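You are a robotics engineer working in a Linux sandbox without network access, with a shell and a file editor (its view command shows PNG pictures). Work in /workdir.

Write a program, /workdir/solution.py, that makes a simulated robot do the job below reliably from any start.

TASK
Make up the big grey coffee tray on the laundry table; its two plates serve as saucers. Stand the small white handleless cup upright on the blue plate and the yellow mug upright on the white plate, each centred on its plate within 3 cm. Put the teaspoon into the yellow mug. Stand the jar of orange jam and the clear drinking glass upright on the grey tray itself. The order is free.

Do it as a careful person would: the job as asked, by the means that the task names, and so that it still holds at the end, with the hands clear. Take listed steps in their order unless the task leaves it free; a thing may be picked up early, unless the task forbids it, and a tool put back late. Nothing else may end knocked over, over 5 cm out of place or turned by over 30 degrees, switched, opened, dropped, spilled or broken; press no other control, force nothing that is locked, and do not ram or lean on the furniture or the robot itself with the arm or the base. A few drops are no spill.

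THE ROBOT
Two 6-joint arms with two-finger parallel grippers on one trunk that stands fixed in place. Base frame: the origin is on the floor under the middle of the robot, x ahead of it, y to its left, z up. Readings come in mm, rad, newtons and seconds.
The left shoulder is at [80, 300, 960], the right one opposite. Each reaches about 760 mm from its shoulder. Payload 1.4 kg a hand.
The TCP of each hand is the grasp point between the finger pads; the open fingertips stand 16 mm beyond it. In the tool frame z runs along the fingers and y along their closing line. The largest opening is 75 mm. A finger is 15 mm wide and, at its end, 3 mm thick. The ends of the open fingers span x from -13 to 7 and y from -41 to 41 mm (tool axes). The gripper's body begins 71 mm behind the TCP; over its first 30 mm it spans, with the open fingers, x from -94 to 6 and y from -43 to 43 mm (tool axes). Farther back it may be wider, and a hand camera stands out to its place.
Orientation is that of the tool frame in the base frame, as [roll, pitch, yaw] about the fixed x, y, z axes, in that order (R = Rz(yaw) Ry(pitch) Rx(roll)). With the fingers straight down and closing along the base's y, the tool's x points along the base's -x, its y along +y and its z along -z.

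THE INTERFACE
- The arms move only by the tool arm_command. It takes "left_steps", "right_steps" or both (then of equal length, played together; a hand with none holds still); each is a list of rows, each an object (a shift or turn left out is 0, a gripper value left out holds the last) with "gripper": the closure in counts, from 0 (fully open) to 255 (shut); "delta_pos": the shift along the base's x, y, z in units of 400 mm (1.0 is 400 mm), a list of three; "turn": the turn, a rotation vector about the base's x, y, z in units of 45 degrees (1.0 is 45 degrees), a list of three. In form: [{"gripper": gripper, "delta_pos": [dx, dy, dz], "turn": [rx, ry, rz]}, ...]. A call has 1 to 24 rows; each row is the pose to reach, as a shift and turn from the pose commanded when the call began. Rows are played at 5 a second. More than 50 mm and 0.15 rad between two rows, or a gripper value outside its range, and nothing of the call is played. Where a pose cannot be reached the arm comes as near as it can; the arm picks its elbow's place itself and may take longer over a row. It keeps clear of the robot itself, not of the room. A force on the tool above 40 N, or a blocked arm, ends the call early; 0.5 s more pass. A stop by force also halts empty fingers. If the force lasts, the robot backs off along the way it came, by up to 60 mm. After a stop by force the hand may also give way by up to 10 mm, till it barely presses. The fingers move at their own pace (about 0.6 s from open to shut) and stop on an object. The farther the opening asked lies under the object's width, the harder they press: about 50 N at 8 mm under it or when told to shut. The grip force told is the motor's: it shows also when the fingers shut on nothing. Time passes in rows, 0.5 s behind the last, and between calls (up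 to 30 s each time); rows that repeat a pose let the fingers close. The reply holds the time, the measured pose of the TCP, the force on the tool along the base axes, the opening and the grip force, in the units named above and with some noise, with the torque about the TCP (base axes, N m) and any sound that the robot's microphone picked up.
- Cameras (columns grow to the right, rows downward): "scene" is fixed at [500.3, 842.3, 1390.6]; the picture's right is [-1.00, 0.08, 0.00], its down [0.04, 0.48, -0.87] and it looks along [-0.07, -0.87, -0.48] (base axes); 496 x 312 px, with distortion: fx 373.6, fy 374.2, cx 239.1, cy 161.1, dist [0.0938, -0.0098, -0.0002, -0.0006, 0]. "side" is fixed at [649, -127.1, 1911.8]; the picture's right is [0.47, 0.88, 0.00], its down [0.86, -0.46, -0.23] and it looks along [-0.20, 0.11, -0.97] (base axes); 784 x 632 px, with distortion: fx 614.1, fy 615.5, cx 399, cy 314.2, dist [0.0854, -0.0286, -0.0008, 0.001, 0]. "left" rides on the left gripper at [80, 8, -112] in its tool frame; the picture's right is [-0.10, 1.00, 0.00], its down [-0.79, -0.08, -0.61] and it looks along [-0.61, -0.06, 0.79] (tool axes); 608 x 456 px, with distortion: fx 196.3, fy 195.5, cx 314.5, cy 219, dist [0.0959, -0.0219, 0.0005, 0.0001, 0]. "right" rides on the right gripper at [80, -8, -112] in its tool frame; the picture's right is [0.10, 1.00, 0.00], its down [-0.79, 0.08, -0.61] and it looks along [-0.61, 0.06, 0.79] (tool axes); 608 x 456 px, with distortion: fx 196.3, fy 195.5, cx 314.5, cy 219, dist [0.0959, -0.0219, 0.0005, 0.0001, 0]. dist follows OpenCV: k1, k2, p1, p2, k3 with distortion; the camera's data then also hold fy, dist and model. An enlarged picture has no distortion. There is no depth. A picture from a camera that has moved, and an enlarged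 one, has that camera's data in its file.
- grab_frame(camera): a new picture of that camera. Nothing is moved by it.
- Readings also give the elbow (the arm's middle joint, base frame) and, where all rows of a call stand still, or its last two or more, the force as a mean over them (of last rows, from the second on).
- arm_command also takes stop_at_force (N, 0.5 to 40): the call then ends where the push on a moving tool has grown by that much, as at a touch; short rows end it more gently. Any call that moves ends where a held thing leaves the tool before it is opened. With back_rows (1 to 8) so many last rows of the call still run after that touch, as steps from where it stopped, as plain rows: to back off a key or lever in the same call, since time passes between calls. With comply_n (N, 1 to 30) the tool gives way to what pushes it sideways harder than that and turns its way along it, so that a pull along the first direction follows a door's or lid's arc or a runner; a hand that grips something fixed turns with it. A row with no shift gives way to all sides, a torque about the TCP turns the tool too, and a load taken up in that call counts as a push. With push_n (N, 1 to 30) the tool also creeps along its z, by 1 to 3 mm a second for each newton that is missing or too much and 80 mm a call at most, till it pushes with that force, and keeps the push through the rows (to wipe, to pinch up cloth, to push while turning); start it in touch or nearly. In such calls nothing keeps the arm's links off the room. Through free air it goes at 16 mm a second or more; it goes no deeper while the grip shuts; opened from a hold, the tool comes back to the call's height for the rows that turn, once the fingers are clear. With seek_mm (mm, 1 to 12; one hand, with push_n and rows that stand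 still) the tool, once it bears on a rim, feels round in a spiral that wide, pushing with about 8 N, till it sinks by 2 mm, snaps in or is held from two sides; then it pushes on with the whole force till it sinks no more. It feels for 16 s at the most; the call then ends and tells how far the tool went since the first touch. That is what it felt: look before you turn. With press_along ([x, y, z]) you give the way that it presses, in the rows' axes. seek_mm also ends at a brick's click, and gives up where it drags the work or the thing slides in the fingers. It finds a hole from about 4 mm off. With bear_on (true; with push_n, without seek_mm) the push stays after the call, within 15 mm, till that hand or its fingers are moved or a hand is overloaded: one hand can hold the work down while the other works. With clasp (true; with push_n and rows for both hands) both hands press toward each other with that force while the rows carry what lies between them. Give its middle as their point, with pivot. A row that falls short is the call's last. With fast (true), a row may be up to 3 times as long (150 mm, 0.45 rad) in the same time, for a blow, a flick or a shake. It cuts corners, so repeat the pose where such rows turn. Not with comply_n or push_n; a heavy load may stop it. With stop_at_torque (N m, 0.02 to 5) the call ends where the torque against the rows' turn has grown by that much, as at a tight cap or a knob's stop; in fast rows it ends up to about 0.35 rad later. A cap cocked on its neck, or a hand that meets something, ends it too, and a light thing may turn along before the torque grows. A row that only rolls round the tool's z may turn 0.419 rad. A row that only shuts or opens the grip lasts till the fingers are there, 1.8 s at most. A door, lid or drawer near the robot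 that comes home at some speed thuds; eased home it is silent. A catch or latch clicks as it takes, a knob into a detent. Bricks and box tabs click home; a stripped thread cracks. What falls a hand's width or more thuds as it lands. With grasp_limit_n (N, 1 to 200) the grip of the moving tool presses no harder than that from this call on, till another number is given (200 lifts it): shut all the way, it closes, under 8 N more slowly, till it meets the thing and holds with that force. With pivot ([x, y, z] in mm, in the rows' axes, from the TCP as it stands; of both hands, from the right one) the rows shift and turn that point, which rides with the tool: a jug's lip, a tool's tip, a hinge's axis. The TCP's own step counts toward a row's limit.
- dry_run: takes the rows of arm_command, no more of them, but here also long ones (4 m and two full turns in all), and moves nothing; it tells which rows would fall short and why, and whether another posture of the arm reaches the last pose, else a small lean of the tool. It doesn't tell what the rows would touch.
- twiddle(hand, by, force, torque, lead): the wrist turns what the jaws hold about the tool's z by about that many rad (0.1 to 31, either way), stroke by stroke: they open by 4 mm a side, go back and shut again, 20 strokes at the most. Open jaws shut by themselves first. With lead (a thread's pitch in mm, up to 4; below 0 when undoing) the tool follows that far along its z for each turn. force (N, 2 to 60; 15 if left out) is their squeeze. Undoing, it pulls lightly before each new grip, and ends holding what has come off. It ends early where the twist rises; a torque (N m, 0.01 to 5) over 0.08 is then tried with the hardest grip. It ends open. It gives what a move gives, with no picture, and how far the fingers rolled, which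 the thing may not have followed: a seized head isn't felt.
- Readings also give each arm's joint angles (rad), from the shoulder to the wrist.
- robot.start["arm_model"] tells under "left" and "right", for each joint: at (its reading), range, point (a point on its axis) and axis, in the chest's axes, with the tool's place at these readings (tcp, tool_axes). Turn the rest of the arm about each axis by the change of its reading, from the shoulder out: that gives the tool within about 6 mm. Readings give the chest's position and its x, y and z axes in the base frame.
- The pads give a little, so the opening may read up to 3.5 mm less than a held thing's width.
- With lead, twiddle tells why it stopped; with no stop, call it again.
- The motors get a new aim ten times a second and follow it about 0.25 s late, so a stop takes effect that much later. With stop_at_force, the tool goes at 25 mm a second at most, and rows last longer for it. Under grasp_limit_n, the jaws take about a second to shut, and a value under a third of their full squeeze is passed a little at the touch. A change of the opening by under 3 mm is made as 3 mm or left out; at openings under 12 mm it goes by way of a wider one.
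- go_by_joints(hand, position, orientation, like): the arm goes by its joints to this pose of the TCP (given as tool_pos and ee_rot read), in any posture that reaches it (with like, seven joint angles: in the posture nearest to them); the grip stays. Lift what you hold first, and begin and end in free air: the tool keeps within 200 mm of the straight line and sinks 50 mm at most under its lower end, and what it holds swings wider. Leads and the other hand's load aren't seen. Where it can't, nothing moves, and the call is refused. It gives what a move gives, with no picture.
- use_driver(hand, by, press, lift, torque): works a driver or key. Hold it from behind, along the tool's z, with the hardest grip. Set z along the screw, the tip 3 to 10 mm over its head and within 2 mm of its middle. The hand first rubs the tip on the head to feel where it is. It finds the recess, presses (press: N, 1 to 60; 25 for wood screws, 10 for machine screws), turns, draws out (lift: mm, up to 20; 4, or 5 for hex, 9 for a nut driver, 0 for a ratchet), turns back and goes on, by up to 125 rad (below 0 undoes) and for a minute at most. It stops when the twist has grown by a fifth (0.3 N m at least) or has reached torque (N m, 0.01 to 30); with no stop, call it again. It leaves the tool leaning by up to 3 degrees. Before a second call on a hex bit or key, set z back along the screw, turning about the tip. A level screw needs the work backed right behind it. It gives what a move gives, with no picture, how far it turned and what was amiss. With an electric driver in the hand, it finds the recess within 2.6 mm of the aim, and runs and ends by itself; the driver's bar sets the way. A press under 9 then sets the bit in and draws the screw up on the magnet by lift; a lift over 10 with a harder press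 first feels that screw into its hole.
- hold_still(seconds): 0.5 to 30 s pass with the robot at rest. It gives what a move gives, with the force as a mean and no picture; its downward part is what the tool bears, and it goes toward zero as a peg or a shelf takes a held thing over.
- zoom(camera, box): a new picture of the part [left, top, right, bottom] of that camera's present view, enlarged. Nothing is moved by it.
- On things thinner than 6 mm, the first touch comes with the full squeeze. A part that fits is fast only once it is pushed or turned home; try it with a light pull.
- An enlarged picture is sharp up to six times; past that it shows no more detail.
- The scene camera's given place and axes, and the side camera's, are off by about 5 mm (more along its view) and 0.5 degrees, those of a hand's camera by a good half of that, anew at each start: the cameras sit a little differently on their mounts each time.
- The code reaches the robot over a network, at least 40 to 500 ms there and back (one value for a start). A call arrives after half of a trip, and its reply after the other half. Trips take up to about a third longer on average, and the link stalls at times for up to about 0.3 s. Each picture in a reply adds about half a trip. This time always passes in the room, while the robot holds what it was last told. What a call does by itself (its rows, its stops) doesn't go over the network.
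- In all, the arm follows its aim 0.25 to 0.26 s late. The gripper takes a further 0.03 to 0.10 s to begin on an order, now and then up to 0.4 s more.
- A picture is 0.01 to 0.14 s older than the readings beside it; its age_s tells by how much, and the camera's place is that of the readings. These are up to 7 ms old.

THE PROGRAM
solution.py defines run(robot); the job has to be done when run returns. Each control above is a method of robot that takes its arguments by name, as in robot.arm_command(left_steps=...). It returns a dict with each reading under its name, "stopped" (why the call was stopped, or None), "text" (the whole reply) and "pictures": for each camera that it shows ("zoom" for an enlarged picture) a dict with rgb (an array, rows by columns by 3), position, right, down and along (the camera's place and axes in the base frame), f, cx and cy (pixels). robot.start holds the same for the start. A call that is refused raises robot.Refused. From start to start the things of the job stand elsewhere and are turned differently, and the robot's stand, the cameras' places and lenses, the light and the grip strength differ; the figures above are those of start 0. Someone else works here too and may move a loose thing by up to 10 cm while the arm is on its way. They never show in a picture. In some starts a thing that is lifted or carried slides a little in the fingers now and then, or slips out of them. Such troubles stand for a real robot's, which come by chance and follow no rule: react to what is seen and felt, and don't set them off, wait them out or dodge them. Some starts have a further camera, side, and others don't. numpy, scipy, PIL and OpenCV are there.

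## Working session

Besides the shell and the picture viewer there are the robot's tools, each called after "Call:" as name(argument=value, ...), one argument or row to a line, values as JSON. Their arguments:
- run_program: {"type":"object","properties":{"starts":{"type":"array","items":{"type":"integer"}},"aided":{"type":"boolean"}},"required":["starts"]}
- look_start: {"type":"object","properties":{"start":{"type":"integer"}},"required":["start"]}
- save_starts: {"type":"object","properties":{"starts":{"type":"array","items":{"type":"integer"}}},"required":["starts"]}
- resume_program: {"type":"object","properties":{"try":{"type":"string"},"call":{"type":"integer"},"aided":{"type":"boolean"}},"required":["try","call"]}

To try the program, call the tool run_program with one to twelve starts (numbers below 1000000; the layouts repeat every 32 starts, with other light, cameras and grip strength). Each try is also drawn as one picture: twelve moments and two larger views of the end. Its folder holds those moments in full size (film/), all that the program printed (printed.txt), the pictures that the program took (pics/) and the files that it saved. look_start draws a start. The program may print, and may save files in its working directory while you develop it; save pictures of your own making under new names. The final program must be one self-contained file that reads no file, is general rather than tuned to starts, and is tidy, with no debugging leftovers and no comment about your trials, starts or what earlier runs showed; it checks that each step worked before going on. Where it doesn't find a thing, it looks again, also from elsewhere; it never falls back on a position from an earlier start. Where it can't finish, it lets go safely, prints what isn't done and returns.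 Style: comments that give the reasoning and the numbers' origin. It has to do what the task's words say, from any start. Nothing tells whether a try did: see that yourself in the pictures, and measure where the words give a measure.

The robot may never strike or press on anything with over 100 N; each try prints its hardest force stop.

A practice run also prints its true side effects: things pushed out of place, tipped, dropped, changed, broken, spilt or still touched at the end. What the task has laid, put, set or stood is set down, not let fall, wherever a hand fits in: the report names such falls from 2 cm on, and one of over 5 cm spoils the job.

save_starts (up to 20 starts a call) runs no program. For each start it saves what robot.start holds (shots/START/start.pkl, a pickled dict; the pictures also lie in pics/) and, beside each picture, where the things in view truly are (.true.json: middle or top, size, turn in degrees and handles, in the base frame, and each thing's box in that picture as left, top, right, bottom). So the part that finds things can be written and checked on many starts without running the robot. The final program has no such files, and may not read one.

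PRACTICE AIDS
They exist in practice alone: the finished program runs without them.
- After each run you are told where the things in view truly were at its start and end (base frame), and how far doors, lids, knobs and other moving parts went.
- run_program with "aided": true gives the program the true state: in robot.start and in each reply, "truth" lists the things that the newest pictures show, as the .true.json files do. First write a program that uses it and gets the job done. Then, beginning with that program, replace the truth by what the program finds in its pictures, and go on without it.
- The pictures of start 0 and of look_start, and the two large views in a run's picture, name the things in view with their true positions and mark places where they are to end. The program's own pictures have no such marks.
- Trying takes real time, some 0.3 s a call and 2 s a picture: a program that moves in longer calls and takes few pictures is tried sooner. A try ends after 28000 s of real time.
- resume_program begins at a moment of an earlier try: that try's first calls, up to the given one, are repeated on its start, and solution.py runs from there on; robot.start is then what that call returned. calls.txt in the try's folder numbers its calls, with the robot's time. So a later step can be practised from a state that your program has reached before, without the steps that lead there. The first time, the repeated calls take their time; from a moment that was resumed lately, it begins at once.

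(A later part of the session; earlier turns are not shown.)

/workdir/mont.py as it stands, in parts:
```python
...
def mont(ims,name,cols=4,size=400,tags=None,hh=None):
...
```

```bash
cd /workdir; cat vis0.py; cat mont.py; cat solution.py
```

```text
import numpy as np, cv2
from kin import *
class Body:
    def __init__(s,kind,p,R=None,sigma=(10,10,.01,1e-5,1e-5,1e-5)):
        s.kind=kind; s.p=np.array(p,float); s.R=np.eye(3) if R is None else R.copy(); s.anchor(sigma)
    def anchor(s,sigma): s.p0,s.R0,s.sigma=s.p.copy(),s.R.copy(),np.array(sigma,float)
def axes(p): return Rot.from_matrix(np.array([p['right'],p['down'],p['along']]).T).as_matrix()
HANDPOLY=np.array([[258,195],[275,195],[275,285],[360,285],[360,185],[380,185],[500,285],[480,380],[400,456],[240,456],[140,380],[130,290]])
class View:
    def __init__(s,pic,eye,hand=False):
        s.eye=eye; s.rgb=pic['rgb']; s.f=np.array([pic['f'],pic.get('fy',pic['f'])]); s.c=np.array([pic['cx'],pic['cy']]); s.k=np.array(pic.get('dist',np.zeros(5)))
        s.img=cv2.GaussianBlur(s.rgb.astype('f4'),(0,0),0.8); s.hand=hand
        l=np.log(s.img+12); s.chroma=np.dstack([l[...,0]-l[...,1],l[...,2]-l[...,1],0*l[...,0]])*120
    def project(s,P):
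        Q=(P-s.eye.p)@s.eye.R; z=np.maximum(Q[...,2:],1); x=Q[...,:2]/z; r2=np.minimum((x*x).sum(-1,keepdims=True),4)
        k=s.k; d=x*(1+k[0]*r2+k[1]*r2*r2)+2*x*(x@k[[3,2]])[...,None]+r2*k[[3,2]]
        return d*s.f+s.c
    def free(s,P):
        uv=s.project(P); H,W=s.rgb.shape[:2]; ok=(uv>3).all(-1)&(uv<[W-4,H-4]).all(-1)
        if s.hand:
            Q=(P-s.eye.p)@s.eye.R; x=Q[:,:2]/np.maximum(Q[:,2:],1); r2=np.minimum((x*x).sum(-1,keepdims=True),4); q=x*(1+.0959*r2-.0219*r2*r2)*196+[314.5,219]
            ok&=np.array([cv2.pointPolygonTest(HANDPOLY,(float(a),float(b)),False)<0 for a,b in q])
        return ok
SH=dict(tray_b=5,plate_b=1.5,plate_r=98.5,plate_z=19.5,cup_r1=43.5,cup_r0=34,cup_h=79,glass_r1=39.5,glass_r0=33,glass_h=105,mug_r1=37,mug_r0=35,mug_h=82,mug_z0=1,
 lid_r=30.5,lid_top=106,lid_z0=92,jar_r=36,jar_r0=35,jar_z0=3,tray_x=178,tray_y=223,tray_r=30,tray_z=13,lid_rt=29.5)
def ring(r,z,a0,half,n):
    a=a0+half*(np.arange(n)*2+1-n)/n; c,s=np.cos(a),np.sin(a)
    return np.c_[r*c,r*s,0*a+z],np.c_[-s,c,0*a]
def wall(e,r0,z0,r1,z1,n):
    a0=np.arctan2(e[1],e[0]); k=(r1-r0)/(z1-z0); half=np.arccos(np.clip((r0+k*(e[2]-z0))/np.hypot(e[0],e[1]),-1,1)); out=[]
    if half>0.05:
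        for sg in(1,-1):
            d=np.array([np.cos(a0+sg*half),np.sin(a0+sg*half),0]); A,B=d*r0+Z*z0,d*r1+Z*z1; t=(np.arange(n)[:,None]+.5)/n
            out.append((A+t*(B-A),np.tile((B-A)/np.linalg.norm(B-A)*-sg,(n,1))))
    return out,a0,half
def outline(b,eye):
    e=(eye-b.p)@b.R; k=b.kind; S=SH
    if k in('blue','white'): parts=[ring(S['plate_r'],S['plate_z'],0,np.pi,60)]
    elif k=='tray':
        X,Y,r,z=S['tray_x'],S['tray_y'],S['tray_r'],S['tray_z']; parts=[]
        for i,(sx,sy) in enumerate([(1,1),(-1,1),(-1,-1),(1,-1)]):
            P,T=ring(r,z,np.pi/4+i*np.pi/2,np.pi/4,5); parts.append((P+[sx*(X-r),sy*(Y-r),0],T))
        t=np.linspace(-1,1,28)
        for sg in(1,-1):
            parts.append((np.c_[0*t+sg*X,t*(Y-r),0*t+z],np.tile([0,sg,0],(28,1)))); parts.append((np.c_[t*(X-r),0*t+sg*Y,0*t+z],np.tile([-sg,0,0],(28,1))))
    elif k=='jar':
        w,a0,half=wall(e,S['jar_r'],8,S['jar_r'],70,8); w2,_,h2=wall(e,S['lid_r'],93,S['lid_r'],104,2)
        parts=w+w2+[ring(S['jar_r0'],S['jar_z0'],a0,half,14),ring(S['lid_rt'],S['lid_top'],0,np.pi,28),ring(S['lid_r'],S['lid_z0'],a0,h2,12)]
    else:
        r0,r1,h=S[k+'_r0'],S[k+'_r1'],S[k+'_h']; z0=S.get(k+'_z0',0)
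        w,a0,half=wall(e,r1 if k=='mug' else r0,z0+3,r1,h,10); parts=w+[ring(r0,z0,a0,half,14),ring(r1,h,0,np.pi,36)]
    P,T=np.vstack([p[0] for p in parts]),np.vstack([p[1] for p in parts])
    if k in('blue','white','tray'):
        n=np.cross(T,e-P); P=P+n/np.linalg.norm(n,axis=1,keepdims=True)*S['tray_b' if k=='tray' else 'plate_b']
    return P@b.R.T+b.p,T@b.R.T
SOLID=dict(cup=(42,79),mug=(39,82),jar=(36,104))
def hidden(P,eye,others):
    h=np.zeros(len(P),bool)
    for o in others:
        if o.kind not in SOLID: continue
        r,H=SOLID[o.kind]; A=(P-o.p)@o.R; d=(eye-o.p)@o.R-A
        dz=np.where(abs(d[:,2])<1e-6,1e-6,d[:,2]); t0,t1=np.sort([(0-A[:,2])/dz,(H-A[:,2])/dz],0); t0=np.maximum(t0,0); t1=np.minimum(t1,1)
        t=np.clip(-(A[:,:2]*d[:,:2]).sum(1)/(d[:,:2]**2).sum(1),t0,t1)
        h|=(t1>t0)&(np.linalg.norm(A[:,:2]+t[:,None]*d[:,:2],axis=1)<r+2)
    return h
def measure(v,b,bodies,reach):
    P,T=outline(b,v.eye.p); ok=v.free(P)&~hidden(P,v.eye.p,[o for o in bodies if o is not b]); P,T=P[ok],T[ok]
    if len(P)<4: return None
    uv=v.project(P); t=v.project(P+T)-uv; t/=np.linalg.norm(t,axis=1,keepdims=True); n=np.c_[-t[:,1],t[:,0]]
    g=np.stack([((v.project(P+.5*a)-uv)*n).sum(1)*2 for a in np.eye(3)],1); sc=np.linalg.norm(g,axis=1)
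    sig=np.hypot(reach*sc,0.7); K=int(min(60,max(4,3*np.median(sig)))); o=np.arange(-K-1,K+2)
    L=0
    for a in(-2,0,2):
        m=(uv[:,None]+o[:,None]*n[:,None]+a*t[:,None]).astype('f4'); L=L+cv2.remap(v.chroma if b.kind=='tray' else v.img,m[...,0],m[...,1],cv2.INTER_LINEAR,borderMode=cv2.BORDER_REPLICATE)/3
    G=np.linalg.norm(L[:,2:]-L[:,:-2],axis=2); o=o[1:-1]
    pk=np.zeros_like(G); pk[:,1:-1]=(G[:,1:-1]>=G[:,2:])&(G[:,1:-1]>G[:,:-2])
    S=pk*G**2/(G**2+20**2)*np.exp(-.5*(o/sig[:,None])**2); j=np.clip(S.argmax(1),1,len(o)-2); i=np.arange(len(P))
    a,c,d=G[i,j-1],G[i,j],G[i,j+1]; off=o[j]+np.clip(.5*(a-d)/np.minimum(a-2*c+d,-1e-3),-1,1)
    w=S.max(1)/(4*(sig**2+(0.5*sc)**2))
    return P,g,off,w,sc,S.max(1)
def fit(views,bodies,steps=(8,6,4,3,2,1.5,1,1),shape=()):
    U=bodies+list({id(v.eye):v.eye for v in views}.values()); ix={id(u):6*i for i,u in enumerate(U)}; N=6*len(U)
    for reach in steps:
        H=np.diag(np.r_[np.concatenate([u.sigma**-2 for u in U]),np.full(len(shape),.02)]); r=np.r_[np.concatenate([np.r_[u.p0-u.p,Rot.from_matrix(u.R0@u.R.T).as_rotvec()]/u.sigma**2 for u in U]),np.zeros(len(shape))]
        for v in views:
            for b in bodies:
                m=measure(v,b,bodies,reach)
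                if m is None: continue
                P,g,off,w,sc,_=m; Jm=np.zeros((len(P),N+len(shape)))
                Jm[:,ix[id(b)]:][:,:6]=np.c_[g,np.cross(P-b.p,g)]; Jm[:,ix[id(v.eye)]:][:,:6]=-np.c_[g,np.cross(P-v.eye.p,g)]
                if shape:
                    P0=outline(b,v.eye.p)[0]; ok=v.free(P0)&~hidden(P0,v.eye.p,[o for o in bodies if o is not b])
                    for i,k in enumerate(shape):
                        SH[k]+=.01; P1=outline(b,v.eye.p)[0]; SH[k]-=.01
                        if len(P1)==len(P0): Jm[:,N+i]=((P1-P0)[ok]*g).sum(1)*100
                H+=Jm.T@(Jm*w[:,None]); r+=Jm.T@(w*off)
        d=np.linalg.solve(H,r)
        for u in U:
            x=d[ix[id(u)]:][:6]; u.p=u.p+x[:3]; u.R=Rot.from_rotvec(x[3:]).as_matrix()@u.R
        for i,k in enumerate(shape): SH[k]+=d[N+i]
    return np.linalg.inv(H),ix
def draw(v,bodies):
    im=v.rgb.copy()
    for b in bodies:
        P,T=outline(b,v.eye.p); ok=v.free(P)&~hidden(P,v.eye.p,[o for o in bodies if o is not b])
        for u in v.project(P[ok]): cv2.circle(im,(int(u[0]*16),int(u[1]*16)),18,(255,0,255),-1,cv2.LINE_AA,4)
    return im
def truth_bodies(truth,sg=.3):
    B=[]; s=(sg,sg,.01,1e-5,1e-5,1e-5); pl=sorted([t['centre'] for t in truth if t['name']=='plate'],key=lambda p:p[1])
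    B=[Body('blue',pl[0][:2]+[864],sigma=s),Body('white',pl[1][:2]+[864],sigma=s),Body('tray',[pl[0][0]-60,pl[0][1]+106,860],sigma=s)]
    for t in truth:
        k={'small cup':'cup','mug':'mug','apricot jam jar':'jar','drinking glass':'glass'}.get(t['name'])
        if k: B.append(Body(k,[t['centre'][0],t['centre'][1]-(19.5 if k=='mug' else 0),860],sigma=s))
    return B
def coarse(v,B):
    """grid search of the camera's turn"""
    P=[];T=[]
    for b in B:
        p,t=outline(b,v.eye.p); P.append(p);T.append(t)
    P=np.vstack(P);T=np.vstack(T); gx=cv2.Sobel(v.img,-1,1,0)/8; gy=cv2.Sobel(v.img,-1,0,1)/8
    M=[]
    for a in np.arange(8)*np.pi/8:
        e=np.linalg.norm(gx*np.cos(a)+gy*np.sin(a),axis=2)-np.linalg.norm(-gx*np.sin(a)+gy*np.cos(a),axis=2); e=np.maximum(e,0); e=e/(e+10)
        e=cv2.GaussianBlur(cv2.dilate(e.astype('f4'),np.ones((3,3))),(0,0),1); M.append(e-cv2.blur(e,(21,21)))
    M=np.array(M); ok=v.free(P); P,T=P[ok],T[ok]; uv=v.project(P); t=v.project(P+T)-uv; o=np.round(np.arctan2(t[:,0],-t[:,1])/np.pi*8).astype(int)%8
    g=np.radians(np.arange(-6,6.1,.6)); rv=np.stack(np.meshgrid(g,g,g[::2]),-1).reshape(-1,3)@v.eye.R.T
    Rm=Rot.from_rotvec(rv).as_matrix(); Q=np.einsum('nj,mjk->mnk',P-v.eye.p,Rm)+v.eye.p; uv=v.project(Q).round().astype(int)
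    H,W=M.shape[1:]; s=M[o,np.clip(uv[...,1],0,H-1),np.clip(uv[...,0],0,W-1)].mean(1); v.eye.R=Rm[s.argmax()]@v.eye.R
import cv2,numpy as np
def mont(ims,name,cols=4,size=400,tags=None,hh=None):
    out=[]; hh=hh or size
    for i,im in enumerate(ims):
        k=min(size/im.shape[1],hh/im.shape[0]); im=cv2.resize(np.ascontiguousarray(im),None,fx=k,fy=k,interpolation=cv2.INTER_AREA if k<1 else cv2.INTER_CUBIC)[:hh,:size]
        c=np.zeros((hh,size,3),np.uint8); c[:im.shape[0],:im.shape[1]]=im
        if tags: cv2.putText(c,str(tags[i]),(4,16),0,.5,(255,0,0),2)
        out.append(c)
    while len(out)%cols: out.append(out[0]*0)
    cv2.imwrite(name,np.vstack([np.hstack(out[i:i+cols]) for i in range(0,len(out),cols)])[...,::-1])
import numpy as np
from scipy.spatial.transform import Rotation as Rot
Z=np.array([0,0,1.])
UPPER,FORE,KINK,NECK=264.0,252.2,0.2402,74.0
WRIST=np.array([-44.0,0,-166.3])
LO=np.array([-2.58,-1.535,0.035,-1.535,0.035,-2.059]); HI=np.array([3.01,2.059,3.054,1.535,3.106,2.059])
def rx(a): c,s=np.cos(a),np.sin(a); return np.array([[1,0,0],[0,c,-s],[0,s,c]])
def ry(a): c,s=np.cos(a),np.sin(a); return np.array([[c,0,s],[0,1,0],[-s,0,c]])
def rz(a): c,s=np.cos(a),np.sin(a); return np.array([[c,-s,0],[s,c,0],[0,0,1]])
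def fk(q,h,full=False):
    sg=1 if h=='left' else -1
    R=rz(-sg*q[0]); S=np.array([60,300*sg,960.])+R@[20,0,0]
    R=R@ry(q[1]); E=S+R@[0,0,UPPER]
    R=R@ry(q[2]); J=E+R@ry(-KINK)@[0,0,FORE]
    R=R@ry(q[3]); W=J+R@[0,0,NECK]
    R=R@rx(-sg*(q[4]-np.pi/2))@rz(-sg*q[5])
    p=W-R@WRIST
    return (p,R,(S,E,J,W)) if full else (p,R)
def ik(p,R,h):
    sg=1 if h=='left' else -1
    W=p+R@WRIST-[60,300*sg,960.]
    az=np.arctan2(W[1],W[0]); L=rz(-az)@R
    ph=np.arctan2(L[0,2],L[2,2])%(2*np.pi)
    M=ry(-ph)@L
    a=np.arctan2(-M[1,2],M[2,2]); b=np.arctan2(-M[0,1],M[0,0])
    r=np.hypot(W[0],W[1])-20-NECK*np.sin(ph); z=W[2]-NECK*np.cos(ph)
    c=(r*r+z*z-UPPER**2-FORE**2)/(2*UPPER*FORE)
    if abs(c)>1: return None
    e=np.arccos(c); q2=np.arctan2(r,z)-np.arctan2(FORE*np.sin(e),UPPER+FORE*np.cos(e))
    return np.array([-sg*az,q2,e+KINK,ph-q2-e-KINK,np.pi/2-sg*a,-sg*b])
def slack(p,R,h):
    q=ik(p,R,h)
    if q is None: return -1
    return min((q-LO).min(),(HI-q).min(),q[2]-KINK-0.25)
def orient(az,tilt,roll=0): return rz(az)@ry(np.pi-tilt)@rx(roll)
def J(r,h): return np.delete(np.array(r[h+'_joint angles']),2)
def pose(r,h): return np.array(r[h+'_tool_pos']), Rot.from_euler('xyz',r[h+'_ee_rot']).as_matrix()
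import pickle
class Arm:
    def __init__(s,robot,h):
        s.robot,s.h=robot,h; s.r=robot.start; s.p,s.R=pose(s.r,h); s.log=[]
    def rows(s,way,step=35,ang=0.1):
        out=[]; p0,R0=s.p,s.R
        for p,R in way:
            rv=Rot.from_matrix(R@R0.T).as_rotvec()
            n=int(max(np.linalg.norm(p-p0)/step,np.linalg.norm(rv)/ang)+1)
            for i in range(1,n+1): out.append((p0+(p-p0)*i/n,Rot.from_rotvec(rv*i/n).as_matrix()@R0))
            p0,R0=p,R
        return out
    def go(s,*way,step=35,ang=0.1,hold=1,**kw):
        rows=s.rows([(np.array(p,float),R) for p,R in way],step,ang); rows+=[rows[-1]]*hold
        for p,R in rows:
            if slack(p,R,s.h)<0: print('UNREACH',p.round(),ik(p,R,s.h))
        for i in range(0,len(rows),24):
            st=[{'delta_pos':list((p-s.p)/400),'turn':list(Rot.from_matrix(R@s.R.T).as_rotvec()/(np.pi/4))} for p,R in rows[i:i+24]]
            s.r=s.robot.arm_command(**{s.h+'_steps':st},**kw); s.p,s.R=rows[i:i+24][-1]
            if s.r['stopped'] or 'reach' in s.r['text']: print(s.r['stopped'],[l for l in s.r['text'].split('\n') if 'reach' in l])
            if s.r['stopped']: return s.r
        return s.r
    def grip(s,g,**kw):
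        s.r=s.robot.arm_command(**{s.h+'_steps':[{'gripper':g}]},**kw); return s.r
    def snap(s,tag=''):
        g=s.robot.grab_frame(camera=s.h)
        s.log.append(dict(h=s.h,tag=tag,cmd=(s.p,s.R),r={k:v for k,v in s.r.items() if k not in('pictures','text')},pic=g['pictures'][s.h],truth=g.get('truth')))
        return g
    def polar(s,az,r,z,tilt,yaw=0,roll=0):
        sg=1 if s.h=='left' else -1; a=np.radians(az)*sg
        return np.array([60+r*np.cos(a),300*sg+r*np.sin(a),z]),orient(a+np.radians(yaw)*sg,np.radians(tilt),np.radians(roll)*sg)
def proj(c,P):
    d=np.atleast_2d(P)-c['position']; z=d@c['along']; x=d@c['right']/z; y=d@c['down']/z
    k=c.get('dist',np.zeros(5)); r2=x*x+y*y; s=1+k[0]*r2+k[1]*r2*r2
    return np.c_[c['cx']+c['f']*x*s,c['cy']+c['f']*y*s]
def zoom_on(robot,cam,pic,P,rad,log,tag,r=None):
    uv=proj(pic,np.array(P)+rad*np.r_[np.eye(3),-np.eye(3)]); H,W=pic['rgb'].shape[:2]
    lo=np.maximum(uv.min(0),0); hi=np.minimum(uv.max(0),[W-1,H-1])
    if (hi-lo).min()<10: return
    z=robot.zoom(camera=cam,box=[int(lo[0]),int(lo[1]),int(hi[0]),int(hi[1])])
    log.append(dict(h=cam,tag='z '+tag,pic=z['pictures']['zoom'],r=r,truth=z.get('truth')))
def things(r):
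    T={}
    for t in r['truth']:
        if 'centre' in t: T.setdefault(t['name'],[]).append(np.array(t['centre']))
    P=sorted(T['plate'],key=lambda p:p[1])
    return dict(cup=T['small cup'][0],mug=T['mug'][0],jar=T['apricot jam jar'][0],glass=T['drinking glass'][0],spoon=T['teaspoon'][0],blue=P[0],white=P[1])
def zoom_box(robot,cam,pic,c,half):
    P=np.array(c)+np.array([[a,b,d] for a in(-1,1) for b in(-1,1) for d in(-1,1)])*half
    P=P[(P-pic['position'])@pic['along']>30]
    uv=proj(pic,P); H,W=pic['rgb'].shape[:2]
    lo=np.maximum(uv.min(0),0); hi=np.minimum(uv.max(0),[W-1,H-1])
    if (hi-lo).min()<10: return None
    return robot.zoom(camera=cam,box=[int(lo[0]),int(lo[1]),int(hi[0]),int(hi[1])])['pictures']['zoom']
def run(robot):
    A=[Arm(robot,h) for h in('left','right')]; T=things(robot.start); out=dict(truth=robot.start['truth'],start={k:v for k,v in robot.start.items() if k!='pictures'},cams={c:{k:v for k,v in p.items() if k!='rgb'} for c,p in robot.start['pictures'].items()},views=[])
    tray=(T['blue']+T['white'])/2-[60,0,-25]
    for a in A:
        az=np.arctan2(a.p[1]-(300 if a.h=='left' else -300),a.p[0]-60)
        a.go((a.p+[0,0,155],rz(az)@ry(-np.radians(30))@rz(-az)@a.R),a.polar(0 if a.h=='left' else -12,200,1150,42))
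    for cam in robot.start['pictures']:
        pic=robot.grab_frame(camera=cam)['pictures'][cam]
        zs=[zoom_box(robot,cam,pic,tray+[-30,y,0],np.array([130,170,50])) for y in(400,-380)]+[zoom_box(robot,cam,pic,tray+[0,0,-25],np.array([170,200,10]))]
        out['views'].append(dict(cam=cam,pic=pic,zooms=zs))
        if cam in('left','right'): out['fingers_'+cam]=robot.zoom(camera=cam,box=[200,160,430,300])['pictures']['zoom']
    pickle.dump(out,open('log.pkl','wb'))
```

View /workdir/start0/pics/000_side.png

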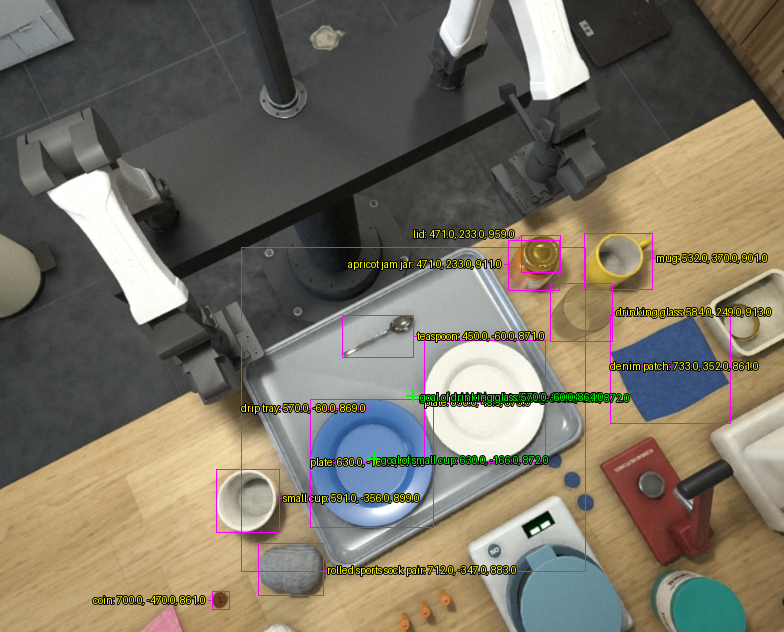

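```bash
cd /workdir; cat > t9.py <<'E'
import pickle,numpy as np
from mont import mont
for s in (1,):
    d=pickle.load(open(f'runs/006_start{s}/log.pkl','rb'))
    ims=[];tags=[]
    for v in d['views']:
        ims.append(v['pic']['rgb']);tags.append(v['cam'])
        for z in v['zooms']:
            ims.append(z['rgb'] if z else np.zeros((10,10,3),np.uint8)); tags.append(str(z['rgb'].shape[:2])+' f%.0f'%z['f'] if z else '')
    mont(ims,'v/a.png',4,480,tags,360)
    print({k:v for k,v in d['start'].items() if k not in ('truth','text','arm_model')})
    for t in d['truth']: print({k:v for k,v in t.items() if k!='boxes'})
E
python3 t9.py | cut -c1-260
```

```text
{'stopped': None, 'clock': 0.0, 'left_tool_pos': [380.2, 408.8, 885.0], 'left_ee_rot': [3.136, 0.007, 3.131], 'left_contact_force': [-0.5, -0.2, 0.0], 'left_torque': [-0.03, 0.0, -0.02], 'left_grip_width': 75.0, 'left_grasp_force': 0.0, 'left_joint angles': [-
{'name': 'small cup', 'centre': [598.0, -457.0, 899.0], 'size': [88.0, 86.0, 79.0], 'yaw': 134.0, 'tilt': 0, 'foot_top_z': [860.0, 939.0]}
{'name': 'plate', 'centre': [630.0, -166.0, 875.0], 'size': [200.0, 200.0, 22.0], 'yaw': 90.0, 'tilt': 0, 'foot_top_z': [864.0, 886.0]}
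{'name': 'mug', 'centre': [584.0, 392.0, 901.0], 'size': [113.0, 74.0, 82.0], 'yaw': 90.0, 'tilt': 0, 'foot_top_z': [860.0, 942.0], 'handles': [[584.0, 441.0, 907.0]]}
{'name': 'plate', 'centre': [630.0, 46.0, 875.0], 'size': [200.0, 200.0, 22.0], 'yaw': 90.0, 'tilt': 0, 'foot_top_z': [864.0, 886.0]}
{'name': 'teaspoon', 'centre': [450.0, -60.0, 871.0], 'size': [140.0, 29.0, 14.0], 'yaw': 90.0, 'tilt': 0, 'foot_top_z': [864.0, 878.0], 'handles': [[450.0, -79.0, 871.0]]}
{'name': 'apricot jam jar', 'centre': [410.0, 280.0, 911.0], 'size': [72.0, 72.0, 103.0], 'yaw': -167.0, 'tilt': 0, 'foot_top_z': [860.0, 963.0]}
{'name': 'drip tray', 'top': [570.0, -60.0, 864.0], 'size': [431.0, 341.0], 'yaw': 90.0}
{'name': 'drinking glass', 'centre': [616.0, 225.0, 913.0], 'size': [80.0, 78.0, 105.0], 'yaw': 5.0, 'tilt': 0, 'foot_top_z': [860.0, 965.0]}
{'name': 'lid', 'centre': [410.0, 280.0, 959.0], 'size': [61.0, 61.0, 14.0], 'yaw': -167.0, 'tilt': 0, 'foot_top_z': [952.0, 966.0]}
{'name': 'coin', 'centre': [700.0, -470.0, 861.0], 'size': [24.0, 24.0, 2.0], 'yaw': 90.0, 'tilt': 0, 'foot_top_z': [860.0, 862.0]}
{'name': 'brass bangle', 'centre': [720.0, 495.0, 870.0], 'size': [64.0, 64.0, 12.0], 'yaw': 90.0, 'tilt': 0, 'foot_top_z': [864.0, 876.0]}
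{'name': 'thread drawer', 'centre': [623.0, 540.0, 668.0], 'handles': [[407.0, 540.0, 696.0]], 'moves': 'slides', 'axis': [-1.0, 0.0, 0.0], 'now': 0.0, 'shut_open': [0.0, 368.0]}
{'name': 'denim patch', 'centre': [733.0, 352.0, 861.0], 'corners': [[662.0, 280.0, 862.0], [789.0, 268.0, 863.0], [800.0, 426.0, 861.0], [673.0, 438.0, 862.0]], 'top_z': 863.0, 'own_corners': [[673.0, 438.0, 862.0], [662.0, 280.0, 862.0], [789.0, 268.0, 863.0
{'name': 'notions tray', 'centre': [720.0, 520.0, 880.0], 'size': [140.0, 100.0, 40.0], 'yaw': -90.0, 'tilt': 0, 'foot_top_z': [860.0, 900.0]}
{'name': 'peg drawer', 'centre': [623.0, -600.0, 668.0], 'handles': [[407.0, -600.0, 696.0]], 'moves': 'slides', 'axis': [-1.0, 0.0, 0.0], 'now': 0.0, 'shut_open': [0.0, 368.0]}
{'name': 'rolled sports sock pair', 'centre': [712.0, -347.0, 883.0], 'corners': [[672.0, -376.0, 879.0], [703.0, -397.0, 879.0], [753.0, -328.0, 882.0], [709.0, -303.0, 880.0]], 'top_z': 912.0}
```

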